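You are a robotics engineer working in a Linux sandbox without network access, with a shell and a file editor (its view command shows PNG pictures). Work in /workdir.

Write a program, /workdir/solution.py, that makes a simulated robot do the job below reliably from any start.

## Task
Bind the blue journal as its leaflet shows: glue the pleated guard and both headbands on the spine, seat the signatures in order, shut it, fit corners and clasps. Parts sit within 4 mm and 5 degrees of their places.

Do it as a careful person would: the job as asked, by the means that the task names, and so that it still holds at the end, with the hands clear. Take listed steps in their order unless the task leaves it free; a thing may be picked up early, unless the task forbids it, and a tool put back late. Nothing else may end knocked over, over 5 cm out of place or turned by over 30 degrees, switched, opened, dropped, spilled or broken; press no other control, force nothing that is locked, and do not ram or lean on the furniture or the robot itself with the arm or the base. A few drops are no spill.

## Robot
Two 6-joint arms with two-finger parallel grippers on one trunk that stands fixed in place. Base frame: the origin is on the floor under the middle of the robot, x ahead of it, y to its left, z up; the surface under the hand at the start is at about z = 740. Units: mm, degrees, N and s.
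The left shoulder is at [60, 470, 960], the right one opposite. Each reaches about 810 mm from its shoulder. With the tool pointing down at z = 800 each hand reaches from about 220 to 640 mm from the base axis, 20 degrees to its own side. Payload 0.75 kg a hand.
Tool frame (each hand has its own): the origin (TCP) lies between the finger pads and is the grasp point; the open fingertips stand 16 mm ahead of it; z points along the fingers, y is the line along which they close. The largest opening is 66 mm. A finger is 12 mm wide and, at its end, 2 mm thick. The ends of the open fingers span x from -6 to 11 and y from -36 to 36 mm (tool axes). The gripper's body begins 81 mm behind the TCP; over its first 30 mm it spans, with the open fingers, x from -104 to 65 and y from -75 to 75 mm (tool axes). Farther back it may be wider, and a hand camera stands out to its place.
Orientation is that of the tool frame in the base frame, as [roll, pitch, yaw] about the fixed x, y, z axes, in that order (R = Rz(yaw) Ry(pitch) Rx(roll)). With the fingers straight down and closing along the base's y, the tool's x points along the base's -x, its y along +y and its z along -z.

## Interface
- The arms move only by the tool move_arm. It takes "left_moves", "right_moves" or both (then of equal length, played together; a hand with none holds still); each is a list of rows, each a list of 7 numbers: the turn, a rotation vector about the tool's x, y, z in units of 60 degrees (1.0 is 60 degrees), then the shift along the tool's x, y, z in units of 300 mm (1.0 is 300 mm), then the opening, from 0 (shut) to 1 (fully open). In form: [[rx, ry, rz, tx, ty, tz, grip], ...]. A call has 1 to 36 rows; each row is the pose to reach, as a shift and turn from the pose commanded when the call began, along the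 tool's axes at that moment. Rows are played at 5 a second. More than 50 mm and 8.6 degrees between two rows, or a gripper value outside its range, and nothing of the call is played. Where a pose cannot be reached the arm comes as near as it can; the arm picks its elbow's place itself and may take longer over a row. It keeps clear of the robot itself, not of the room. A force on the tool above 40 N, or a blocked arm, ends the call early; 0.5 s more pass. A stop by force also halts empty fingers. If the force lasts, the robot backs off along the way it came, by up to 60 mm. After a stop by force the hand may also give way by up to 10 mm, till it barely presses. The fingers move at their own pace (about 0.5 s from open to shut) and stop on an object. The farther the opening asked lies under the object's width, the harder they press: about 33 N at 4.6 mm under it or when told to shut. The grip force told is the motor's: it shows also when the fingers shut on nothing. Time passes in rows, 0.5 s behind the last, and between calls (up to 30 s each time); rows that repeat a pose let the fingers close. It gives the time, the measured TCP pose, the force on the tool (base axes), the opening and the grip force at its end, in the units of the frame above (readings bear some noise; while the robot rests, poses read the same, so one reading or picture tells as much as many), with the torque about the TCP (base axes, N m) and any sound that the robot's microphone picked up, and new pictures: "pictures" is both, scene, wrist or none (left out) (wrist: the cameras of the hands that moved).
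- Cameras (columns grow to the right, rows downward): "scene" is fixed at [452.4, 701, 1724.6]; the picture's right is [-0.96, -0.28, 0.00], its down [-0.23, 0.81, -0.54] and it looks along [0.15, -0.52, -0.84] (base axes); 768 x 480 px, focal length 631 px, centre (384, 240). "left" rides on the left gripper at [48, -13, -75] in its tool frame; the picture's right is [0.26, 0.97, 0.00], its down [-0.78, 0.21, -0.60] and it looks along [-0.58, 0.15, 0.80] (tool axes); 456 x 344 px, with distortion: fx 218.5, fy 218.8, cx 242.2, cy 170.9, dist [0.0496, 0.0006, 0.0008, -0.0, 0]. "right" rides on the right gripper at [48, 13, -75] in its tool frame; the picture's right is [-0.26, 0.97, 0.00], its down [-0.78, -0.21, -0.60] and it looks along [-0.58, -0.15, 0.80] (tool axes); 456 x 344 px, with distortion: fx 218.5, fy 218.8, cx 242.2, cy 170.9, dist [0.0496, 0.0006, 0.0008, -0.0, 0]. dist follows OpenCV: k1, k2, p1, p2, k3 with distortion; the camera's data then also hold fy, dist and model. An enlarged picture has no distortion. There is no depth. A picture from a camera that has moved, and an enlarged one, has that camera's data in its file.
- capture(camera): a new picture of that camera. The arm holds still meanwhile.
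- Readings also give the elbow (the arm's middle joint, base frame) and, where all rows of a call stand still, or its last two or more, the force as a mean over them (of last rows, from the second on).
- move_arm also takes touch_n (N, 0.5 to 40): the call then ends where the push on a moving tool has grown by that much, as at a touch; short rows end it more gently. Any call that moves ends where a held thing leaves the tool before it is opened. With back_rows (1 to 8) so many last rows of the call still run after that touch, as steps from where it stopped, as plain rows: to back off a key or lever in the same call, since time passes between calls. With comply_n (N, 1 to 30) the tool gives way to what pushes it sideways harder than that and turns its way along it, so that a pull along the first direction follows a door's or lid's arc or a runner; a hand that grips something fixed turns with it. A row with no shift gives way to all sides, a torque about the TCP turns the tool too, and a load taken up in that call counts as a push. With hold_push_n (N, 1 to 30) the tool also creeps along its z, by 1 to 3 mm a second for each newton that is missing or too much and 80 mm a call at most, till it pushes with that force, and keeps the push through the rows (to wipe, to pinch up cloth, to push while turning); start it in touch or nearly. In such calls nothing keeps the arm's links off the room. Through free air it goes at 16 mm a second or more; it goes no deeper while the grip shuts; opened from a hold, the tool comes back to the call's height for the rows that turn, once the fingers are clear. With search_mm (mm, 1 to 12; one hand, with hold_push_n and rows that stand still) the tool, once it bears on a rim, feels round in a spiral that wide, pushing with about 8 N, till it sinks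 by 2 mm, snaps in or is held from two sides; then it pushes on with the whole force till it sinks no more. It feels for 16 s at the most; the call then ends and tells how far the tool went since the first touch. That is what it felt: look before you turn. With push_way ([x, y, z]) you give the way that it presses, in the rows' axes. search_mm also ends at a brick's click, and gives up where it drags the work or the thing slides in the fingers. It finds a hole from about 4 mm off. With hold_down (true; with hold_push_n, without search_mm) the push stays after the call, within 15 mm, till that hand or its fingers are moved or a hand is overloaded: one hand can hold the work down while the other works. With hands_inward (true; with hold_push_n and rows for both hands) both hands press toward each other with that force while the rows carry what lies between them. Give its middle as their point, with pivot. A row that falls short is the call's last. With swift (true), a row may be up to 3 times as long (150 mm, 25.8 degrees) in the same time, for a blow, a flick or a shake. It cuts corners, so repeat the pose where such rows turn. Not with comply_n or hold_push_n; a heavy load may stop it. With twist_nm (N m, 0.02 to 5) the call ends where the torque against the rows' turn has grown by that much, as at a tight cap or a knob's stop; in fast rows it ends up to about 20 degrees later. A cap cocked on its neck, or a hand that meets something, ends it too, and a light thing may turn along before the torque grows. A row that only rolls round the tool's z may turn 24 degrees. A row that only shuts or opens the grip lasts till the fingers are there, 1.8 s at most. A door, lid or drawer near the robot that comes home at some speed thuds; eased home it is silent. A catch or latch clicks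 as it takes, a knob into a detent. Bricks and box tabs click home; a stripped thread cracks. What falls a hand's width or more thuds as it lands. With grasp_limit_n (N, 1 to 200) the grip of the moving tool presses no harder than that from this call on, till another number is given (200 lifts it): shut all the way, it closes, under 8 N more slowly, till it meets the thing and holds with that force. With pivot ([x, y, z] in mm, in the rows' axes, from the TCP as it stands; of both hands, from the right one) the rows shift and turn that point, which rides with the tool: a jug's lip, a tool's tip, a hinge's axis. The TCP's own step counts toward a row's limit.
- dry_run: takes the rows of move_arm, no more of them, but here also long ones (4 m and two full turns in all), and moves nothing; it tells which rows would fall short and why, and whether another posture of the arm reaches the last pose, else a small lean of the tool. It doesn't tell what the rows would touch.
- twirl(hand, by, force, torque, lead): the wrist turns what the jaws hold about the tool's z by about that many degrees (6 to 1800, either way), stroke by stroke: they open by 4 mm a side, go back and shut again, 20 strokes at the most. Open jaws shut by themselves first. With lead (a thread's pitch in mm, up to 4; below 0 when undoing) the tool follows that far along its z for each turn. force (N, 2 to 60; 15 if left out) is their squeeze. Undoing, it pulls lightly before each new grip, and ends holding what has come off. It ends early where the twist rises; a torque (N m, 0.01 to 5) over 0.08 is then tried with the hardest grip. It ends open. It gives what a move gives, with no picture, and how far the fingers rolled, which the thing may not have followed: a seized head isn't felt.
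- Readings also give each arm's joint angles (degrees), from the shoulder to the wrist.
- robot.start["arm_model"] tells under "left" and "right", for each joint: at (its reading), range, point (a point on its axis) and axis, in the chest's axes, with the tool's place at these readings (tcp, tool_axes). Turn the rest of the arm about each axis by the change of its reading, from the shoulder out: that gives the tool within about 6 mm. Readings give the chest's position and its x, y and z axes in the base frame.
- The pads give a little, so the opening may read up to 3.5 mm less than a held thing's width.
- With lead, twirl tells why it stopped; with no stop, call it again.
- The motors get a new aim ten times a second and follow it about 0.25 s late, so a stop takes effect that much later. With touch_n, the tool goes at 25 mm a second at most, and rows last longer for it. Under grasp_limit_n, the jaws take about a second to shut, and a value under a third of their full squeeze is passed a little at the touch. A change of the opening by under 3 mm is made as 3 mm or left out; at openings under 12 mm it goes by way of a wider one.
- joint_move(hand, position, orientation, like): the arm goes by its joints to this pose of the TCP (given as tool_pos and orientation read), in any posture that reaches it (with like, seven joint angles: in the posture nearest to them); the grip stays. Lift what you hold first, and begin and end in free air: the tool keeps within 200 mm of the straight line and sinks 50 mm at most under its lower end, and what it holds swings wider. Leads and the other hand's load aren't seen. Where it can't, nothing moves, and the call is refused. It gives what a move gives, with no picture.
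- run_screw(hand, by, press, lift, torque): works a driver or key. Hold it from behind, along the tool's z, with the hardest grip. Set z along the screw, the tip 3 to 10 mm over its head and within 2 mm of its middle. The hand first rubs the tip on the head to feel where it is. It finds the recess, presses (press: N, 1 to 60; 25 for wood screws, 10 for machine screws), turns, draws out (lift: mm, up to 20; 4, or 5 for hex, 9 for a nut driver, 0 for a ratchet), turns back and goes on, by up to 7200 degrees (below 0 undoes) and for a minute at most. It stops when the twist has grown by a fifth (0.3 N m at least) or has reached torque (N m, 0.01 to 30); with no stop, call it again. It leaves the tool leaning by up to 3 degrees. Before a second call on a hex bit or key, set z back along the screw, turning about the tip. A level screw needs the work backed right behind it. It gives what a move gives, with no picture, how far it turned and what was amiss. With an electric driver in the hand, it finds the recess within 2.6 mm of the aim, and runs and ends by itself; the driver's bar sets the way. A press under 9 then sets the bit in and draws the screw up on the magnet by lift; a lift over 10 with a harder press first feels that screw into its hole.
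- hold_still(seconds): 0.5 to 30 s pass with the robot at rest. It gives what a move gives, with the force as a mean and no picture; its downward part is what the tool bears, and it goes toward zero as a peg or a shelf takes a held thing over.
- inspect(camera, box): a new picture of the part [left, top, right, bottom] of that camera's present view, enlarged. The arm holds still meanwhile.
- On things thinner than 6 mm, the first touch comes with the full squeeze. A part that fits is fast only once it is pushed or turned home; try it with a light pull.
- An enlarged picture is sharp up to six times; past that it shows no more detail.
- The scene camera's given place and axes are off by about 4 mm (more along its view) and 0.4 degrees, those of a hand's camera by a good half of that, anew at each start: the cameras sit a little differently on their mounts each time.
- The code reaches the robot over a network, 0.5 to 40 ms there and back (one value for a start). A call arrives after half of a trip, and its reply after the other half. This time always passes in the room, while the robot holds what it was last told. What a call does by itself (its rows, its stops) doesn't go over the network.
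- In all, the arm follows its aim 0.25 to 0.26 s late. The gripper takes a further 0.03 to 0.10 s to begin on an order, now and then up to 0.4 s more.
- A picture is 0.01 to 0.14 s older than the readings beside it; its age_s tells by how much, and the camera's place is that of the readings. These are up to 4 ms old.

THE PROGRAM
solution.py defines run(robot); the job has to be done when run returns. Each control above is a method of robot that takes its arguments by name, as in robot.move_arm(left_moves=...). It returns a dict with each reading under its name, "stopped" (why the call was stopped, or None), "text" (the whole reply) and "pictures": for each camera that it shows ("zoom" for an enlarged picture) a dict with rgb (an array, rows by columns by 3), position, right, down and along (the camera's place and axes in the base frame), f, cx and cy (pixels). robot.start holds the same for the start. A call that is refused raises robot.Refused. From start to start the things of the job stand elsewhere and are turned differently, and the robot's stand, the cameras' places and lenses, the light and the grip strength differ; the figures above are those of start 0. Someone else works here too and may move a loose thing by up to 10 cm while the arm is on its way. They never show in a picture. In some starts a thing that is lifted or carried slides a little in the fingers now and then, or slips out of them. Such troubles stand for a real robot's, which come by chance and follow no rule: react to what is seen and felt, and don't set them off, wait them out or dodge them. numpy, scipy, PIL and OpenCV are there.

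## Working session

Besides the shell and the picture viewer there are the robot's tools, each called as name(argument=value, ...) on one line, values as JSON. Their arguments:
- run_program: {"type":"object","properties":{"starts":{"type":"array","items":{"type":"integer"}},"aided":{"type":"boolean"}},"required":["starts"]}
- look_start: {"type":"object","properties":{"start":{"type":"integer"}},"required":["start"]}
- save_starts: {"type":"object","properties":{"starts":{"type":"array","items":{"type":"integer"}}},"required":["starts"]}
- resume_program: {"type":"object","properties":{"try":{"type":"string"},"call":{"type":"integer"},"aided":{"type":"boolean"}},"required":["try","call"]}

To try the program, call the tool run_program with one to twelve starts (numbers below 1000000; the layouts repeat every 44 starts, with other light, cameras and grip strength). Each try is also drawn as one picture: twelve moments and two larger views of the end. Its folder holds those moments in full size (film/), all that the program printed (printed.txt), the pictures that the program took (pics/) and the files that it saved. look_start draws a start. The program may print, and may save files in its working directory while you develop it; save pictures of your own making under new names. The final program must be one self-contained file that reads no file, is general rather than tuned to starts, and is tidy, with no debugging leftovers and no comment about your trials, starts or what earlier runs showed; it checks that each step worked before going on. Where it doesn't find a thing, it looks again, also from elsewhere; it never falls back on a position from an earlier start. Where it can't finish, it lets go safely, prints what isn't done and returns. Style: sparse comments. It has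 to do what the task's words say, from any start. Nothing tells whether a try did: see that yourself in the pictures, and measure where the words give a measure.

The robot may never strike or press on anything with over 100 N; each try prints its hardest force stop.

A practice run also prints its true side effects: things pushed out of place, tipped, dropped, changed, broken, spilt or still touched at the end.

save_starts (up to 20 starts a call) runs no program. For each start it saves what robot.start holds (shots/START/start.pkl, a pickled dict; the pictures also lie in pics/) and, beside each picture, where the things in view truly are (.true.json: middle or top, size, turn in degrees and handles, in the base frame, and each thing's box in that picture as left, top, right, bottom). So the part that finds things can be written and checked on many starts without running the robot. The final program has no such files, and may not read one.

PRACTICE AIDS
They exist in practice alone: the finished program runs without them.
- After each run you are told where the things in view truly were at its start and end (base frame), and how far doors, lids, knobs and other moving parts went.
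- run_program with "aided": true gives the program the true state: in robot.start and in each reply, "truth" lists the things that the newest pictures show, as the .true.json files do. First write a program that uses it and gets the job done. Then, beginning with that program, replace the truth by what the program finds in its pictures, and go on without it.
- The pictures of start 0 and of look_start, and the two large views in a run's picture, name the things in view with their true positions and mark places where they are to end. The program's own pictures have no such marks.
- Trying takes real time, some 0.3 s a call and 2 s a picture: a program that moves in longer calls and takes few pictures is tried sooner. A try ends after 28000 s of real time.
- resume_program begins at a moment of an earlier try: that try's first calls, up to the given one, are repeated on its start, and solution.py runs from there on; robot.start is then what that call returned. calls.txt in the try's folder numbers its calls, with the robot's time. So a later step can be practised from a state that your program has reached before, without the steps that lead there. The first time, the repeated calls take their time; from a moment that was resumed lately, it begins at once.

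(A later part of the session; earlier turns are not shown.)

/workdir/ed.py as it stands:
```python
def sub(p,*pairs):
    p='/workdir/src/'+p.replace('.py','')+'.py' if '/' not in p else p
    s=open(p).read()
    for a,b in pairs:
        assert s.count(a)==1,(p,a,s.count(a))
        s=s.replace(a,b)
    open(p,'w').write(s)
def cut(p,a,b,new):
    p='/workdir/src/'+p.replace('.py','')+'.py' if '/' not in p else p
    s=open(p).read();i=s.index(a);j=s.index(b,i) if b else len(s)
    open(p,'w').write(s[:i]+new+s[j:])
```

```bash
cd /workdir && ls && cat build.sh && cat final.py && wc -l src/*.py
```

```text
__pycache__
base0.py
build.sh
cal.pkl
ck.py
dbg.py
dbg_old.py
dev.py
e.py
e1.py
e10.py
e11.py
e12.py
e13.py
e14.py
e15.py
e16.py
e17.py
e18.py
e19.py
e2.py
e20.py
e21.py
e22.py
e23.py
e24.py
e3.py
e4.py
e5.py
e6.py
e7.py
e8.py
e9.py
e_old.py
ed.py
final.py
fing.pkl
fitp.py
fm.pkl
kin.py
lg
lp
ltr
mont.py
o.txt
o1.txt
o_rows.npy
off.py
p1.py
pics
probe.py
pv.py
rep.py
runs
shots
show.py
solution.py
solution_058.py
solution_066.py
solution_070.py
src
src_ctx11
src_ctx12
src_ctx13
src_ctx14
src_ctx15
src_ctx5
src_ctx6
src_ctx7
src_ctx8
src_ctx9
start0
t1.py
t10.py
t11.py
t12.py
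t13.py
t14.py
t15.py
t16.py
t17.py
t18.py
t19.py
t2.py
t20.py
t21.py
t22.py
t23.py
t24.py
t25.py
t26.py
t27.py
t28.py
t29.py
t3.py
t30.py
t31.py
t32.py
t4.py
t40.py
t41.py
t42.py
t43.py
t44.py
t45.py
t46.py
t47.py
t48.py
t49.py
t5.py
t50.py
t51.py
t52.py
t53.py
t6.py
t60.py
t61.py
t62.py
t63.py
t7.py
t70.py
t71.py
t72.py
t73.py
t74.py
t75.py
t76.py
t77.py
t8.py
t80.py
t81.py
t82.py
t9.py
t90.py
t91.py
t92.py
v
x.py
x_tug.py
#!/bin/bash
cd /workdir; cat src/[a-y]_*.py "$@" > solution.py; python3 -m py_compile solution.py
"""src/*.py without the logging hooks -> solution.py"""
import ast,glob,re,collections
s=''.join(open(f).read() for f in sorted(glob.glob('/workdir/src/[a-y]_*.py')))
s=s.replace("    def note(self, *a, **k):\n        pass\n\n","").replace("        for v in views:\n            self.note('look'","        self.note('look'")
s=''.join(l for l in s.splitlines(True) if not l.lstrip().startswith('self.note('))
assert 'note' not in s
open('/workdir/solution.py','w').write(s)
t=ast.parse(s);used=collections.Counter()
for n in ast.walk(t):
    if isinstance(n,ast.Name) and isinstance(n.ctx,ast.Load): used[n.id]+=1
    if isinstance(n,ast.Attribute) and isinstance(n.ctx,ast.Load): used[n.attr]+=1
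for n in ast.walk(t):
    if isinstance(n,(ast.FunctionDef,ast.ClassDef)) and not used[n.name] and n.name[:2]!='__' and n.name!='run': print('unused def',n.name)
    if isinstance(n,ast.Attribute) and isinstance(n.ctx,ast.Store) and not used[n.attr]: print('unused attr',n.attr,n.lineno)
    if isinstance(n,ast.alias) and not used[n.asname or n.name]: print('unused import',n.name)
    if isinstance(n,ast.FunctionDef):
        loads={m.id for m in ast.walk(n) if isinstance(m,ast.Name) and isinstance(m.ctx,ast.Load)}
        for v in {m.id for m in ast.walk(n) if isinstance(m,ast.Name) and isinstance(m.ctx,ast.Store)}|{a.arg for a in n.args.args}:
            if v not in loads and v not in('_','self'): print('unused local',v,'in',n.name)
for n in t.body:
    if isinstance(n,ast.Assign):
        for m in ast.walk(n.targets[0]):
            if isinstance(m,ast.Name) and not used[m.id]: print('unused global',m.id)
print(len(s.splitlines()),'lines, longest',max(map(len,s.splitlines())))
    91 src/a_geom.py
   397 src/b_fit.py
    83 src/c_models.py
    45 src/d_kin.py
   279 src/e_hand.py
   254 src/f_bench.py
   283 src/g_find.py
   351 src/h_grasp.py
   559 src/i_job.py
  2342 total
```

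```bash
cd /workdir && python3 final.py && python3 -m py_compile solution.py && cp solution.py solution_072.py && cat e24.py && grep -n '#' solution.py | head -80
```

```text
2311 lines, longest 148
from ed import *
sub('h_grasp',("""            hand.settle(above(T, 12), -8 * Z, 1.0, 3)
            hand.step(T)
""","""            hand.settle(above(T, 12), -8 * Z, 1.0, 3)
            self.lower(hand, T, 0, 9)
"""))
94:# ---------------------------------------------------------------- matching models to pictures
211:        # How unsure its pose is, in the parent's axes; how much that grows from one look to the next, and by a mishap.
213:        # Where it was taken from, on the binding board; its cov and play there, and the hand's pose.
491:# ---------------------------------------------------------------- the parts (mm)
534:# The binding board's origin is the top of the spine where the case lies in the middle of its block.
574:# ---------------------------------------------------------------- arm kinematics
619:# ---------------------------------------------------------------- one arm with its camera
654:        # Joint offsets, error of the base, and what neither explains.
898:# ---------------------------------------------------------------- the bench: what is where, and how to get there
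954:    # -- seeing
1043:    # -- moving
1144:# ---------------------------------------------------------------- finding the loose parts
1151:# Pleats and stripes repeat by this much, so a fit may be off by one of them.
1153:# Where the right hand looks for loose parts: the spot on the binding board, distance, dip and direction.
1423:# ---------------------------------------------------------------- taking and setting down
1435:# For moving a part out of an awkward place.
1766:# ---------------------------------------------------------------- the job
1768:# The lines of glue for each place on the spine, and how far the bottle leans outward there to clear the guard.
1772:# How far over its place a headband is at most meant to be let go, for the fingers to clear the guard.
1777:# Parts that may shift where they sit are too unsure to find a camera by.
1810:    # -- getting ready
1907:    # -- the steps
2228:    # -- when things go wrong, and at the end
```

run_program(starts=[1135,1136,1137,1138,1139,1140,1141,1142,1143,1144,1145,1146])

```text
start 1135: the program ran to its end; ended at 1526 s after 1270 calls; force stops 0; side effects: none; picture: runs/072_start1135/film.png
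truly, at the start (base frame, mm): pleated guard middle [477.0, -70.0, 757.0], turned -88.0 degrees; striped headband middle [332.0, -289.0, 744.0], turned 164.0 degrees; striped headband middle [459.0, -148.0, 756.0], turned -178.0 degrees; red tabbed signature middle [442.0, 389.0, 800.0], turned -90.0 degrees; yellow tabbed signature middle [442.0, 313.0, 800.0], turned -90.0 degrees; green tabbed signature middle [442.0, 465.0, 800.0], turned -90.0 degrees; blue tabbed signature middle [442.0, 351.0, 800.0], turned -90.0 degrees; purple tabbed signature middle [442.0, 427.0, 800.0], turned -90.0 degrees; brass corner middle [391.0, -170.0, 776.0], turned -90.0 degrees; brass corner middle [323.0, -170.0, 776.0], turned 90.0 degrees; brass corner middle [391.0, -230.0, 776.0], turned -90.0 degrees; brass corner middle [323.0, -230.0, 776.0], turned 90.0 degrees; brass clasp middle [357.0, -85.0, 760.0], turned -86.0 degrees; brass clasp middle [307.0, -85.0, 760.0], turned -95.0 degrees; case front board middle [452.0, 194.0, 772.0], turned to -0.0 degrees (shut 90.0, open 0.0); case back board middle [452.0, 36.0, 772.0], turned to -0.0 degrees (shut 90.0, open 0.0)
truly, at the end (base frame, mm): pleated guard middle [453.0, 111.0, 783.0], turned -88.0 degrees; striped headband middle [371.0, 109.0, 782.0], turned 92.0 degrees; red tabbed signature middle [452.0, 126.0, 829.0], turned -88.0 degrees; yellow tabbed signature middle [452.0, 119.0, 829.0], turned -88.0 degrees; green tabbed signature middle [452.0, 113.0, 829.0], turned -88.0 degrees; blue tabbed signature middle [454.0, 107.0, 829.0], turned -88.0 degrees; purple tabbed signature middle [453.0, 98.0, 829.0], turned -88.0 degrees; brass corner middle [376.0, 135.0, 874.0], turned 92.0 degrees; brass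 corner middle [527.0, 141.0, 874.0], turned -88.0 degrees; brass corner middle [528.0, 91.0, 874.0], turned -89.0 degrees; brass corner middle [378.0, 86.0, 874.0], turned 93.0 degrees; brass clasp middle [485.0, 115.0, 879.0], turned 92.0 degrees; brass clasp middle [420.0, 113.0, 879.0], turned 92.0 degrees; case front board middle [452.0, 138.0, 830.0], turned to 90.0 degrees (shut 90.0, open 0.0); black collar middle [545.0, -465.0, 746.0], turned -90.0 degrees; case back board middle [453.0, 88.0, 830.0], turned to 90.4 degrees (shut 90.0, open 0.0)
truly, parts that move: case front board turns from 90 (shut) to 0 (open) degrees: -0 at the start, -0 to 90.5 on the way, 90 at the end; case back board turns from 90 (shut) to 0 (open) degrees: -0 at the start, -0 to 90.4 on the way, 90.4 at the end
The journal is bound.

start 1136: the program ran to its end; ended at 1479 s after 1282 calls; force stops 0; side effects: none; picture: runs/072_start1136/film.png
truly, at the start (base frame, mm): pleated guard middle [527.0, -120.0, 757.0], turned -88.0 degrees; striped headband middle [514.0, -264.0, 756.0], turned -107.0 degrees; striped headband middle [326.0, -291.0, 752.0], turned 175.0 degrees; red tabbed signature middle [492.0, 339.0, 800.0], turned -90.0 degrees; yellow tabbed signature middle [492.0, 263.0, 800.0], turned -90.0 degrees; green tabbed signature middle [492.0, 415.0, 800.0], turned -90.0 degrees; blue tabbed signature middle [492.0, 301.0, 800.0], turned -90.0 degrees; purple tabbed signature middle [492.0, 377.0, 800.0], turned -90.0 degrees; brass corner middle [441.0, -220.0, 776.0], turned -90.0 degrees; brass corner middle [373.0, -220.0, 776.0], turned 90.0 degrees; brass corner middle [441.0, -280.0, 776.0], turned -90.0 degrees; brass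 corner middle [373.0, -280.0, 776.0], turned 90.0 degrees; brass clasp middle [407.0, -135.0, 760.0], turned -86.0 degrees; brass clasp middle [357.0, -135.0, 760.0], turned -95.0 degrees; nozzle glue bottle middle [567.0, -270.0, 813.0], turned -90.0 degrees; case back board middle [502.0, -14.0, 772.0], turned to -0.0 degrees (shut 90.0, open 0.0)
truly, at the end (base frame, mm): pleated guard middle [507.0, 58.0, 783.0], turned -88.0 degrees; red tabbed signature middle [506.0, 72.0, 829.0], turned -88.0 degrees; yellow tabbed signature middle [506.0, 65.0, 829.0], turned -88.0 degrees; green tabbed signature middle [507.0, 58.0, 829.0], turned -88.0 degrees; blue tabbed signature middle [507.0, 51.0, 829.0], turned -88.0 degrees; purple tabbed signature middle [507.0, 43.0, 829.0], turned -88.0 degrees; brass corner middle [430.0, 80.0, 874.0], turned 92.0 degrees; brass corner middle [580.0, 86.0, 874.0], turned -88.0 degrees; brass corner middle [581.0, 35.0, 874.0], turned -88.0 degrees; brass corner middle [432.0, 30.0, 874.0], turned 92.0 degrees; brass clasp middle [538.0, 59.0, 879.0], turned 92.0 degrees; brass clasp middle [474.0, 57.0, 879.0], turned 92.0 degrees; nozzle glue bottle middle [570.0, -273.0, 813.0], turned -90.0 degrees; case front board middle [505.0, 83.0, 830.0], turned to 90.1 degrees (shut 90.0, open 0.0); case back board middle [507.0, 33.0, 830.0], turned to 89.8 degrees (shut 90.0, open 0.0); blue journal case middle [506.0, 58.0, 772.0], turned -88.0 degrees
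truly, parts that move: case back board turns from 90 (shut) to 0 (open) degrees: -0 at the start, -0 to 90 on the way, 89.8 at the end; case front board turns from 90 (shut) to 0 (open) degrees: -0 at the start, -0 to 90.6 on the way, 90.1 at the end
The journal is bound.

start 1137: the program ran to its end; ended at 1435 s after 1245 calls; force stops 0; side effects: none; picture: runs/072_start1137/film.png
truly, at the start (base frame, mm): pleated guard middle [469.0, -55.0, 757.0], turned 94.0 degrees; striped headband middle [381.0, -262.0, 756.0], turned 158.0 degrees; striped headband middle [571.0, -156.0, 756.0], turned 137.0 degrees; red tabbed signature middle [442.0, 389.0, 800.0], turned -90.0 degrees; yellow tabbed signature middle [442.0, 313.0, 800.0], turned -90.0 degrees; green tabbed signature middle [442.0, 465.0, 800.0], turned -90.0 degrees; blue tabbed signature middle [442.0, 351.0, 800.0], turned -90.0 degrees; purple tabbed signature middle [442.0, 427.0, 800.0], turned -90.0 degrees; brass corner middle [391.0, -170.0, 776.0], turned -90.0 degrees; brass corner middle [323.0, -170.0, 776.0], turned 90.0 degrees; brass corner middle [391.0, -230.0, 776.0], turned -90.0 degrees; brass corner middle [323.0, -230.0, 776.0], turned 90.0 degrees; brass clasp middle [357.0, -85.0, 760.0], turned -86.0 degrees; brass clasp middle [307.0, -85.0, 760.0], turned -95.0 degrees; case front board middle [452.0, 194.0, 772.0], turned to -0.0 degrees (shut 90.0, open 0.0); case back board middle [452.0, 36.0, 772.0], turned to -0.0 degrees (shut 90.0, open 0.0)
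truly, at the end (base frame, mm): striped headband middle [372.0, 111.0, 782.0], turned 90.0 degrees; red tabbed signature middle [453.0, 129.0, 829.0], turned -90.0 degrees; yellow tabbed signature middle [452.0, 120.0, 829.0], turned -90.0 degrees; green tabbed signature middle [453.0, 113.0, 829.0], turned -90.0 degrees; blue tabbed signature middle [452.0, 106.0, 829.0], turned -90.0 degrees; purple tabbed signature middle [453.0, 100.0, 829.0], turned -90.0 degrees; brass corner middle [378.0, 137.0, 874.0], turned 91.0 degrees; brass corner middle [530.0, 138.0, 874.0], turned -90.0 degrees; brass corner middle [529.0, 89.0, 874.0], turned -90.0 degrees; brass corner middle [377.0, 88.0, 874.0], turned 91.0 degrees; brass clasp middle [486.0, 113.0, 879.0], turned 91.0 degrees; brass clasp middle [422.0, 113.0, 879.0], turned 90.0 degrees; case front board middle [453.0, 138.0, 830.0], turned to 90.0 degrees (shut 90.0, open 0.0); case back board middle [453.0, 88.0, 830.0], turned to 90.4 degrees (shut 90.0, open 0.0); blue journal case middle [453.0, 113.0, 772.0], turned -90.0 degrees; binding board middle [434.0, 113.0, 767.0], turned -90.0 degrees
truly, parts that move: case front board turns from 90 (shut) to 0 (open) degrees: -0 at the start, -0 to 90.3 on the way, 90 at the end; case back board turns from 90 (shut) to 0 (open) degrees: -0 at the start, -3.3 to 90.5 on the way, 90.4 at the end
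The journal is bound.

start 1138: the program ran to its end; ended at 1429 s after 1268 calls; force stops 0; side effects: none; picture: runs/072_start1138/film.png
truly, at the start (base frame, mm): pleated guard middle [477.0, -70.0, 757.0], turned -88.0 degrees; striped headband middle [408.0, -288.0, 748.0], turned 20.0 degrees; striped headband middle [444.0, -219.0, 756.0], turned 135.0 degrees; red tabbed signature middle [442.0, 389.0, 800.0], turned -90.0 degrees; yellow tabbed signature middle [442.0, 313.0, 800.0], turned -90.0 degrees; green tabbed signature middle [442.0, 465.0, 800.0], turned -90.0 degrees; blue tabbed signature middle [442.0, 351.0, 800.0], turned -90.0 degrees; purple tabbed signature middle [442.0, 427.0, 800.0], turned -90.0 degrees; brass corner middle [391.0, -170.0, 776.0], turned -90.0 degrees; brass corner middle [323.0, -170.0, 776.0], turned 90.0 degrees; brass corner middle [391.0, -230.0, 776.0], turned -90.0 degrees; brass corner middle [323.0, -230.0, 776.0], turned 90.0 degrees; brass clasp middle [357.0, -85.0, 760.0], turned -86.0 degrees; brass clasp middle [307.0, -85.0, 760.0], turned -95.0 degrees; case back board middle [452.0, 36.0, 772.0], turned to -0.0 degrees (shut 90.0, open 0.0); case front board middle [452.0, 194.0, 772.0], turned to -0.0 degrees (shut 90.0, open 0.0)
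truly, at the end (base frame, mm): pleated guard middle [454.0, 113.0, 784.0], turned -90.0 degrees; striped headband middle [373.0, 111.0, 782.0], turned 90.0 degrees; red tabbed signature middle [454.0, 127.0, 830.0], turned -90.0 degrees; yellow tabbed signature middle [454.0, 120.0, 830.0], turned -90.0 degrees; green tabbed signature middle [455.0, 114.0, 830.0], turned -90.0 degrees; blue tabbed signature middle [454.0, 105.0, 830.0], turned -90.0 degrees; purple tabbed signature middle [454.0, 98.0, 830.0], turned -90.0 degrees; brass corner middle [378.0, 137.0, 874.0], turned 91.0 degrees; brass corner middle [529.0, 138.0, 874.0], turned -89.0 degrees; brass corner middle [528.0, 89.0, 874.0], turned -89.0 degrees; brass corner middle [378.0, 87.0, 874.0], turned 91.0 degrees; brass clasp middle [422.0, 113.0, 879.0], turned 91.0 degrees; brass clasp middle [486.0, 113.0, 879.0], turned 91.0 degrees; case front board middle [453.0, 138.0, 830.0], turned to 89.9 degrees (shut 90.0, open 0.0); case back board middle [454.0, 88.0, 830.0], turned to 90.0 degrees (shut 90.0, open 0.0); nozzle glue bottle middle [519.0, -222.0, 813.0], turned -90.0 degrees
truly, parts that move: case back board turns from 90 (shut) to 0 (open) degrees: -0 at the start, -0 to 90.2 on the way, 90 at the end; case front board turns from 90 (shut) to 0 (open) degrees: -0 at the start, -0 to 90.7 on the way, 89.9 at the end
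The journal is bound.

start 1139: the program ran to its end; ended at 1459 s after 1260 calls; force stops 0; side effects: none; picture: runs/072_start1139/film.png
truly, at the start (base frame, mm): pleated guard middle [527.0, -170.0, 757.0], turned -88.0 degrees; striped headband middle [440.0, -383.0, 753.0], turned 71.0 degrees; striped headband middle [505.0, -297.0, 756.0], turned 66.0 degrees; red tabbed signature middle [492.0, 289.0, 800.0], turned -90.0 degrees; yellow tabbed signature middle [492.0, 213.0, 800.0], turned -90.0 degrees; green tabbed signature middle [492.0, 365.0, 800.0], turned -90.0 degrees; blue tabbed signature middle [492.0, 251.0, 800.0], turned -90.0 degrees; purple tabbed signature middle [492.0, 327.0, 800.0], turned -90.0 degrees; brass corner middle [441.0, -270.0, 776.0], turned -90.0 degrees; brass corner middle [373.0, -270.0, 776.0], turned 90.0 degrees; brass corner middle [441.0, -330.0, 776.0], turned -90.0 degrees; brass corner middle [373.0, -330.0, 776.0], turned 90.0 degrees; brass clasp middle [407.0, -185.0, 760.0], turned -86.0 degrees; brass clasp middle [357.0, -185.0, 760.0], turned -95.0 degrees; case back board middle [502.0, -64.0, 772.0], turned to -0.0 degrees (shut 90.0, open 0.0); nozzle glue bottle middle [567.0, -320.0, 813.0], turned -90.0 degrees
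truly, at the end (base frame, mm): pleated guard middle [503.0, 16.0, 783.0], turned -90.0 degrees; striped headband middle [422.0, 16.0, 782.0], turned -90.0 degrees; red tabbed signature middle [503.0, 32.0, 829.0], turned -90.0 degrees; yellow tabbed signature middle [502.0, 23.0, 829.0], turned -90.0 degrees; green tabbed signature middle [503.0, 16.0, 829.0], turned -90.0 degrees; blue tabbed signature middle [502.0, 8.0, 829.0], turned -90.0 degrees; purple tabbed signature middle [504.0, 1.0, 829.0], turned -90.0 degrees; brass corner middle [427.0, 41.0, 874.0], turned 90.0 degrees; brass corner middle [578.0, 41.0, 874.0], turned -90.0 degrees; brass corner middle [427.0, -9.0, 874.0], turned 90.0 degrees; brass corner middle [577.0, -9.0, 874.0], turned -90.0 degrees; brass clasp middle [472.0, 16.0, 879.0], turned 90.0 degrees; brass clasp middle [535.0, 17.0, 879.0], turned 90.0 degrees; nozzle glue bottle middle [568.0, -321.0, 813.0], turned -90.0 degrees; case front board middle [503.0, 41.0, 830.0], turned to 90.0 degrees (shut 90.0, open 0.0); case back board middle [502.0, -9.0, 830.0], turned to 90.3 degrees (shut 90.0, open 0.0)
truly, parts that move: case back board turns from 90 (shut) to 0 (open) degrees: -0 at the start, -0 to 90.7 on the way, 90.3 at the end; case front board turns from 90 (shut) to 0 (open) degrees: -0 at the start, -0 to 90.8 on the way, 90 at the end
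Trouble: the binding board is not where it was
The journal is bound.

start 1140: the program ran to its end; ended at 1706 s after 1500 calls; force stops 0; side effects: none; picture: runs/072_start1140/film.png
truly, at the start (base frame, mm): pleated guard middle [577.0, -70.0, 757.0], turned -88.0 degrees; striped headband middle [443.0, -273.0, 756.0], turned -7.0 degrees; striped headband middle [569.0, -182.0, 756.0], turned 24.0 degrees; red tabbed signature middle [542.0, 389.0, 800.0], turned -90.0 degrees; yellow tabbed signature middle [542.0, 313.0, 800.0], turned -90.0 degrees; green tabbed signature middle [542.0, 465.0, 800.0], turned -90.0 degrees; blue tabbed signature middle [542.0, 351.0, 800.0], turned -90.0 degrees; purple tabbed signature middle [542.0, 427.0, 800.0], turned -90.0 degrees; brass corner middle [491.0, -170.0, 776.0], turned -90.0 degrees; brass corner middle [423.0, -170.0, 776.0], turned 90.0 degrees; brass corner middle [491.0, -230.0, 776.0], turned -90.0 degrees; brass corner middle [423.0, -230.0, 776.0], turned 90.0 degrees; brass clasp middle [457.0, -85.0, 760.0], turned -86.0 degrees; brass clasp middle [407.0, -85.0, 760.0], turned -95.0 degrees; case back board middle [552.0, 36.0, 772.0], turned to -0.0 degrees (shut 90.0, open 0.0); blue journal case middle [552.0, 115.0, 772.0], turned -90.0 degrees
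truly, at the end (base frame, mm): pleated guard middle [553.0, 120.0, 783.0], turned 90.0 degrees; striped headband middle [472.0, 123.0, 782.0], turned -90.0 degrees; red tabbed signature middle [553.0, 137.0, 829.0], turned -90.0 degrees; yellow tabbed signature middle [552.0, 127.0, 829.0], turned -90.0 degrees; green tabbed signature middle [553.0, 120.0, 829.0], turned -90.0 degrees; blue tabbed signature middle [553.0, 113.0, 829.0], turned -90.0 degrees; purple tabbed signature middle [553.0, 106.0, 829.0], turned -90.0 degrees; brass corner middle [478.0, 146.0, 874.0], turned 90.0 degrees; brass corner middle [628.0, 144.0, 874.0], turned -90.0 degrees; brass corner middle [629.0, 95.0, 874.0], turned -90.0 degrees; brass corner middle [477.0, 96.0, 874.0], turned 90.0 degrees; brass clasp middle [584.0, 121.0, 879.0], turned 90.0 degrees; brass clasp middle [520.0, 120.0, 879.0], turned 90.0 degrees; case front board middle [553.0, 145.0, 830.0], turned to 90.3 degrees (shut 90.0, open 0.0); case back board middle [553.0, 96.0, 830.0], turned to 90.2 degrees (shut 90.0, open 0.0); blue journal case middle [553.0, 120.0, 772.0], turned -90.0 degrees
truly, parts that move: case back board turns from 90 (shut) to 0 (open) degrees: -0 at the start, -0 to 91 on the way, 90.2 at the end; case front board turns from 90 (shut) to 0 (open) degrees: -0 at the start, -0 to 90.5 on the way, 90.3 at the end
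Trouble: the pleated guard slipped from the fingers
The journal is bound.

start 1141: the program ran to its end; ended at 1536 s after 1341 calls; force stops 0; side effects: none; picture: runs/072_start1141/film.png
truly, at the start (base frame, mm): pleated guard middle [477.0, -70.0, 757.0], turned -88.0 degrees; striped headband middle [597.0, -143.0, 748.0], turned -90.0 degrees; striped headband middle [435.0, -200.0, 756.0], turned -18.0 degrees; red tabbed signature middle [442.0, 389.0, 800.0], turned -90.0 degrees; yellow tabbed signature middle [442.0, 313.0, 800.0], turned -90.0 degrees; green tabbed signature middle [442.0, 465.0, 800.0], turned -90.0 degrees; blue tabbed signature middle [442.0, 351.0, 800.0], turned -90.0 degrees; purple tabbed signature middle [442.0, 427.0, 800.0], turned -90.0 degrees; brass corner middle [391.0, -170.0, 776.0], turned -90.0 degrees; brass corner middle [323.0, -170.0, 776.0], turned 90.0 degrees; brass corner middle [391.0, -230.0, 776.0], turned -90.0 degrees; brass corner middle [323.0, -230.0, 776.0], turned 90.0 degrees; brass clasp middle [357.0, -85.0, 760.0], turned -86.0 degrees; brass clasp middle [307.0, -85.0, 760.0], turned -95.0 degrees; case front board middle [452.0, 194.0, 772.0], turned to -0.0 degrees (shut 90.0, open 0.0); nozzle glue bottle middle [517.0, -220.0, 813.0], turned -90.0 degrees
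truly, at the end (base frame, mm): striped headband middle [370.0, 113.0, 782.0], turned 91.0 degrees; red tabbed signature middle [450.0, 129.0, 829.0], turned -89.0 degrees; yellow tabbed signature middle [451.0, 123.0, 829.0], turned -89.0 degrees; green tabbed signature middle [452.0, 117.0, 829.0], turned -89.0 degrees; blue tabbed signature middle [452.0, 108.0, 829.0], turned -89.0 degrees; purple tabbed signature middle [451.0, 101.0, 829.0], turned -89.0 degrees; brass corner middle [376.0, 136.0, 874.0], turned 92.0 degrees; brass corner middle [527.0, 141.0, 874.0], turned -89.0 degrees; brass corner middle [529.0, 93.0, 874.0], turned -89.0 degrees; brass corner middle [377.0, 89.0, 874.0], turned 92.0 degrees; brass clasp middle [484.0, 117.0, 879.0], turned 92.0 degrees; brass clasp middle [421.0, 116.0, 879.0], turned 91.0 degrees; nozzle glue bottle middle [518.0, -220.0, 813.0], turned -90.0 degrees; case front board middle [452.0, 139.0, 830.0], turned to 91.2 degrees (shut 90.0, open 0.0); case back board middle [453.0, 91.0, 830.0], turned to 90.3 degrees (shut 90.0, open 0.0); blue journal case middle [452.0, 116.0, 772.0], turned -89.0 degrees
truly, parts that move: case front board turns from 90 (shut) to 0 (open) degrees: -0 at the start, -0 to 91.2 on the way, 91.2 at the end; case back board turns from 90 (shut) to 0 (open) degrees: -0 at the start, -0 to 92 on the way, 90.3 at the end
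The journal is bound.

start 1142: the program ran to its end; ended at 1793 s after 1490 calls; force stops 0; side effects: none; picture: runs/072_start1142/film.png
truly, at the start (base frame, mm): pleated guard middle [477.0, -70.0, 757.0], turned -88.0 degrees; striped headband middle [278.0, -211.0, 744.0], turned -97.0 degrees; red tabbed signature middle [442.0, 389.0, 800.0], turned -90.0 degrees; yellow tabbed signature middle [442.0, 313.0, 800.0], turned -90.0 degrees; green tabbed signature middle [442.0, 465.0, 800.0], turned -90.0 degrees; blue tabbed signature middle [442.0, 351.0, 800.0], turned -90.0 degrees; purple tabbed signature middle [442.0, 427.0, 800.0], turned -90.0 degrees; brass corner middle [391.0, -170.0, 776.0], turned -90.0 degrees; brass corner middle [323.0, -170.0, 776.0], turned 90.0 degrees; brass corner middle [391.0, -230.0, 776.0], turned -90.0 degrees; brass corner middle [323.0, -230.0, 776.0], turned 90.0 degrees; brass clasp middle [357.0, -85.0, 760.0], turned -86.0 degrees; brass clasp middle [307.0, -85.0, 760.0], turned -95.0 degrees; case back board middle [452.0, 36.0, 772.0], turned to -0.0 degrees (shut 90.0, open 0.0); nozzle glue bottle middle [517.0, -220.0, 813.0], turned -90.0 degrees; case front board middle [452.0, 194.0, 772.0], turned to -0.0 degrees (shut 90.0, open 0.0)
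truly, at the end (base frame, mm): pleated guard middle [452.0, 114.0, 783.0], turned -89.0 degrees; red tabbed signature middle [451.0, 130.0, 829.0], turned -89.0 degrees; yellow tabbed signature middle [451.0, 123.0, 829.0], turned -89.0 degrees; green tabbed signature middle [452.0, 116.0, 829.0], turned -89.0 degrees; blue tabbed signature middle [452.0, 109.0, 829.0], turned -89.0 degrees; purple tabbed signature middle [452.0, 101.0, 829.0], turned -89.0 degrees; brass corner middle [375.0, 138.0, 874.0], turned 92.0 degrees; brass corner middle [526.0, 141.0, 874.0], turned -89.0 degrees; brass corner middle [529.0, 92.0, 874.0], turned -89.0 degrees; brass corner middle [377.0, 89.0, 874.0], turned 92.0 degrees; brass clasp middle [484.0, 116.0, 879.0], turned 91.0 degrees; brass clasp middle [419.0, 115.0, 879.0], turned 91.0 degrees; nozzle glue bottle middle [519.0, -220.0, 813.0], turned -90.0 degrees; case front board middle [451.0, 140.0, 830.0], turned to 89.5 degrees (shut 90.0, open 0.0); case back board middle [452.0, 90.0, 830.0], turned to 90.5 degrees (shut 90.0, open 0.0); blue journal case middle [452.0, 114.0, 772.0], turned -89.0 degrees
truly, parts that move: case back board turns from 90 (shut) to 0 (open) degrees: -0 at the start, -0.2 to 90.5 on the way, 90.5 at the end; case front board turns from 90 (shut) to 0 (open) degrees: -0 at the start, -0 to 90.4 on the way, 89.5 at the end
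Not done: the headband is not quite in its place

start 1143: the program ran to its end; ended at 418 s after 312 calls; force stops 0; side effects: none; picture: runs/072_start1143/film.png
truly, at the start (base frame, mm): pleated guard middle [295.0, 152.0, 757.0], turned -165.0 degrees; striped headband middle [585.0, -141.0, 748.0], turned -77.0 degrees; striped headband middle [513.0, -100.0, 756.0], turned -17.0 degrees; red tabbed signature middle [442.0, 439.0, 800.0], turned -90.0 degrees; yellow tabbed signature middle [442.0, 363.0, 800.0], turned -90.0 degrees; green tabbed signature middle [442.0, 515.0, 800.0], turned -90.0 degrees; blue tabbed signature middle [442.0, 401.0, 800.0], turned -90.0 degrees; purple tabbed signature middle [442.0, 477.0, 800.0], turned -90.0 degrees; brass corner middle [391.0, -120.0, 776.0], turned -90.0 degrees; brass corner middle [323.0, -120.0, 776.0], turned 90.0 degrees; brass corner middle [391.0, -180.0, 776.0], turned -90.0 degrees; brass corner middle [323.0, -180.0, 776.0], turned 90.0 degrees; brass clasp middle [440.0, -35.0, 760.0], turned 111.0 degrees; brass clasp middle [567.0, -54.0, 756.0], turned -148.0 degrees; case back board middle [452.0, 86.0, 772.0], turned to -0.0 degrees (shut 90.0, open 0.0); blue journal case middle [452.0, 165.0, 772.0], turned -90.0 degrees
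truly, at the end (base frame, mm): pleated guard middle [297.0, 148.0, 757.0], turned -165.0 degrees; striped headband middle [585.0, -141.0, 748.0], turned -77.0 degrees; striped headband middle [513.0, -100.0, 756.0], turned -17.0 degrees; red tabbed signature middle [442.0, 439.0, 800.0], turned -90.0 degrees; yellow tabbed signature middle [442.0, 363.0, 800.0], turned -90.0 degrees; green tabbed signature middle [442.0, 515.0, 800.0], turned -90.0 degrees; blue tabbed signature middle [442.0, 401.0, 800.0], turned -90.0 degrees; purple tabbed signature middle [442.0, 477.0, 800.0], turned -90.0 degrees; brass corner middle [391.0, -121.0, 776.0], turned -90.0 degrees; brass corner middle [323.0, -120.0, 776.0], turned 90.0 degrees; brass corner middle [392.0, -180.0, 776.0], turned -90.0 degrees; brass corner middle [323.0, -180.0, 776.0], turned 90.0 degrees; brass clasp middle [440.0, -35.0, 760.0], turned 111.0 degrees; brass clasp middle [352.0, -54.0, 760.0], turned -179.0 degrees; nozzle glue bottle middle [517.0, -170.0, 813.0], turned -90.0 degrees; case front board middle [452.0, 244.0, 772.0], turned to -0.0 degrees (shut 90.0, open 0.0)
truly, parts that move: case back board turns from 90 (shut) to 0 (open) degrees: -0 at the start, -0 to -0 on the way, -0 at the end; case front board turns from 90 (shut) to 0 (open) degrees: -0 at the start, -0 to -0 on the way, -0 at the end
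Trouble: the pleated guard cannot be set down there
Trouble: the pleated guard cannot be set down there
Trouble: the left arm has no free way
Trouble: the left arm has no free way
Trouble: the left arm has no free way
Trouble: the left arm has no free way
Trouble: the left arm has no free way
Trouble: the left arm has no free way
Trouble: the left arm has no free way
Trouble: the left arm has no free way
Trouble: the left arm has no free way
Trouble: the left arm has no free way
Trouble: the left arm has no free way
Not done: laying out guard and headbands; the pleated guard; a headband; a headband; the red signature; the yellow signature; the green signature; the blue signature; the purple signature; shutting the front board; shutting the back board; a clasp; a clasp; a corner; a corner; a corner; a corner; the last squaring of the boards; putting things back

start 1144: the program ran to its end; ended at 1612 s after 1392 calls; force stops 0; side effects: none; picture: runs/072_start1144/film.png
truly, at the start (base frame, mm): pleated guard middle [556.0, -114.0, 757.0], turned -103.0 degrees; striped headband middle [451.0, -246.0, 756.0], turned 173.0 degrees; striped headband middle [504.0, -296.0, 756.0], turned 102.0 degrees; red tabbed signature middle [492.0, 339.0, 800.0], turned -90.0 degrees; yellow tabbed signature middle [492.0, 263.0, 800.0], turned -90.0 degrees; green tabbed signature middle [492.0, 415.0, 800.0], turned -90.0 degrees; blue tabbed signature middle [492.0, 301.0, 800.0], turned -90.0 degrees; purple tabbed signature middle [492.0, 377.0, 800.0], turned -90.0 degrees; brass corner middle [441.0, -220.0, 776.0], turned -90.0 degrees; brass corner middle [373.0, -220.0, 776.0], turned 90.0 degrees; brass corner middle [441.0, -280.0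, 776.0], turned -90.0 degrees; brass corner middle [373.0, -280.0, 776.0], turned 90.0 degrees; brass clasp middle [407.0, -135.0, 760.0], turned -86.0 degrees; brass clasp middle [357.0, -135.0, 760.0], turned -95.0 degrees; case back board middle [502.0, -14.0, 772.0], turned to -0.0 degrees (shut 90.0, open 0.0); case front board middle [502.0, 144.0, 772.0], turned to -0.0 degrees (shut 90.0, open 0.0)
truly, at the end (base frame, mm): pleated guard middle [502.0, 60.0, 783.0], turned 93.0 degrees; striped headband middle [420.0, 56.0, 782.0], turned -88.0 degrees; red tabbed signature middle [501.0, 74.0, 829.0], turned -87.0 degrees; yellow tabbed signature middle [501.0, 67.0, 829.0], turned -87.0 degrees; green tabbed signature middle [501.0, 61.0, 829.0], turned -87.0 degrees; blue tabbed signature middle [502.0, 55.0, 829.0], turned -87.0 degrees; purple tabbed signature middle [503.0, 43.0, 829.0], turned -87.0 degrees; brass corner middle [425.0, 81.0, 874.0], turned 93.0 degrees; brass corner middle [576.0, 89.0, 874.0], turned -87.0 degrees; brass corner middle [428.0, 32.0, 874.0], turned 93.0 degrees; brass corner middle [578.0, 39.0, 874.0], turned -87.0 degrees; brass clasp middle [534.0, 62.0, 879.0], turned 93.0 degrees; brass clasp middle [470.0, 59.0, 879.0], turned 93.0 degrees; case front board middle [501.0, 85.0, 830.0], turned to 90.0 degrees (shut 90.0, open 0.0); black collar middle [595.0, -515.0, 746.0], turned -90.0 degrees; case back board middle [503.0, 35.0, 830.0], turned to 90.0 degrees (shut 90.0, open 0.0)
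truly, parts that move: case back board turns from 90 (shut) to 0 (open) degrees: -0 at the start, -0 to 90.5 on the way, 90 at the end; case front board turns from 90 (shut) to 0 (open) degrees: -0 at the start, -0 to 90.7 on the way, 90 at the end
Trouble: the yellow signature does not sit right
Trouble: the right arm fell short on its way
The journal is bound.

start 1145: the program ran to its end; ended at 1653 s after 1375 calls; force stops 0; side effects: none; picture: runs/072_start1145/film.png
truly, at the start (base frame, mm): pleated guard middle [527.0, -120.0, 757.0], turned -88.0 degrees; striped headband middle [472.0, -336.0, 753.0], turned 83.0 degrees; striped headband middle [511.0, -335.0, 753.0], turned -99.0 degrees; red tabbed signature middle [492.0, 339.0, 800.0], turned -90.0 degrees; yellow tabbed signature middle [492.0, 263.0, 800.0], turned -90.0 degrees; green tabbed signature middle [492.0, 415.0, 800.0], turned -90.0 degrees; blue tabbed signature middle [492.0, 301.0, 800.0], turned -90.0 degrees; purple tabbed signature middle [492.0, 377.0, 800.0], turned -90.0 degrees; brass corner middle [442.0, -220.0, 776.0], turned -90.0 degrees; brass corner middle [373.0, -220.0, 776.0], turned 90.0 degrees; brass corner middle [442.0, -280.0, 776.0], turned -90.0 degrees; brass corner middle [373.0, -280.0, 776.0], turned 90.0 degrees; brass clasp middle [407.0, -135.0, 760.0], turned -86.0 degrees; brass clasp middle [357.0, -135.0, 760.0], turned -95.0 degrees; case back board middle [502.0, -14.0, 772.0], turned to -0.0 degrees (shut 90.0, open 0.0); case front board middle [502.0, 144.0, 772.0], turned to -0.0 degrees (shut 90.0, open 0.0)
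truly, at the end (base frame, mm): pleated guard middle [500.0, 62.0, 783.0], turned -89.0 degrees; striped headband middle [419.0, 59.0, 782.0], turned -90.0 degrees; red tabbed signature middle [500.0, 76.0, 829.0], turned -89.0 degrees; yellow tabbed signature middle [500.0, 69.0, 829.0], turned -89.0 degrees; green tabbed signature middle [500.0, 62.0, 829.0], turned -89.0 degrees; blue tabbed signature middle [500.0, 55.0, 829.0], turned -89.0 degrees; purple tabbed signature middle [500.0, 48.0, 829.0], turned -89.0 degrees; brass corner middle [423.0, 87.0, 874.0], turned 94.0 degrees; brass corner middle [574.0, 90.0, 874.0], turned -88.0 degrees; brass corner middle [575.0, 42.0, 874.0], turned -88.0 degrees; brass corner middle [425.0, 37.0, 874.0], turned 92.0 degrees; brass clasp middle [532.0, 66.0, 879.0], turned 92.0 degrees; brass clasp middle [468.0, 64.0, 879.0], turned 92.0 degrees; case front board middle [499.0, 88.0, 830.0], turned to 89.4 degrees (shut 90.0, open 0.0); nozzle glue bottle middle [567.0, -273.0, 813.0], turned -90.0 degrees; case back board middle [501.0, 39.0, 830.0], turned to 91.0 degrees (shut 90.0, open 0.0)
truly, parts that move: case back board turns from 90 (shut) to 0 (open) degrees: -0 at the start, -0 to 91 on the way, 91 at the end; case front board turns from 90 (shut) to 0 (open) degrees: -0 at the start, -0 to 90.9 on the way, 89.4 at the end
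Trouble: the headband has to be taken in another way
The journal is bound.

start 1146: the program ran to its end; ended at 1502 s after 1282 calls; force stops 0; side effects: none; picture: runs/072_start1146/film.png
truly, at the start (base frame, mm): pleated guard middle [336.0, -61.0, 757.0], turned -177.0 degrees; striped headband middle [630.0, -282.0, 754.0], turned 166.0 degrees; striped headband middle [510.0, -234.0, 756.0], turned 59.0 degrees; red tabbed signature middle [492.0, 289.0, 800.0], turned -90.0 degrees; yellow tabbed signature middle [492.0, 213.0, 800.0], turned -90.0 degrees; green tabbed signature middle [492.0, 365.0, 800.0], turned -90.0 degrees; blue tabbed signature middle [492.0, 251.0, 800.0], turned -90.0 degrees; purple tabbed signature middle [492.0, 327.0, 800.0], turned -90.0 degrees; brass corner middle [441.0, -270.0, 776.0], turned -90.0 degrees; brass corner middle [373.0, -270.0, 776.0], turned 90.0 degrees; brass corner middle [441.0, -330.0, 776.0], turned -90.0 degrees; brass corner middle [373.0, -330.0, 776.0], turned 90.0 degrees; brass clasp middle [407.0, -185.0, 760.0], turned -86.0 degrees; brass clasp middle [357.0, -185.0, 760.0], turned -95.0 degrees; case front board middle [502.0, 94.0, 772.0], turned to -0.0 degrees (shut 90.0, open 0.0); case back board middle [502.0, -64.0, 772.0], turned to -0.0 degrees (shut 90.0, open 0.0)
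truly, at the end (base frame, mm): pleated guard middle [503.0, 15.0, 783.0], turned 92.0 degrees; striped headband middle [423.0, 14.0, 782.0], turned 91.0 degrees; red tabbed signature middle [503.0, 32.0, 829.0], turned -88.0 degrees; yellow tabbed signature middle [503.0, 24.0, 829.0], turned -88.0 degrees; green tabbed signature middle [504.0, 17.0, 829.0], turned -88.0 degrees; blue tabbed signature middle [503.0, 8.0, 829.0], turned -88.0 degrees; purple tabbed signature middle [503.0, 1.0, 829.0], turned -88.0 degrees; brass corner middle [427.0, 37.0, 874.0], turned 92.0 degrees; brass corner middle [578.0, 41.0, 874.0], turned -88.0 degrees; brass corner middle [429.0, -11.0, 874.0], turned 91.0 degrees; brass corner middle [578.0, -8.0, 874.0], turned -88.0 degrees; brass clasp middle [471.0, 15.0, 879.0], turned 91.0 degrees; brass clasp middle [535.0, 17.0, 879.0], turned 92.0 degrees; case front board middle [502.0, 40.0, 830.0], turned to 90.4 degrees (shut 90.0, open 0.0); nozzle glue bottle middle [570.0, -320.0, 813.0], turned -90.0 degrees; case back board middle [503.0, -10.0, 830.0], turned to 90.3 degrees (shut 90.0, open 0.0)
truly, parts that move: case front board turns from 90 (shut) to 0 (open) degrees: -0 at the start, -0 to 90.5 on the way, 90.4 at the end; case back board turns from 90 (shut) to 0 (open) degrees: -0 at the start, -0 to 90.7 on the way, 90.3 at the end
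The journal is bound.
```

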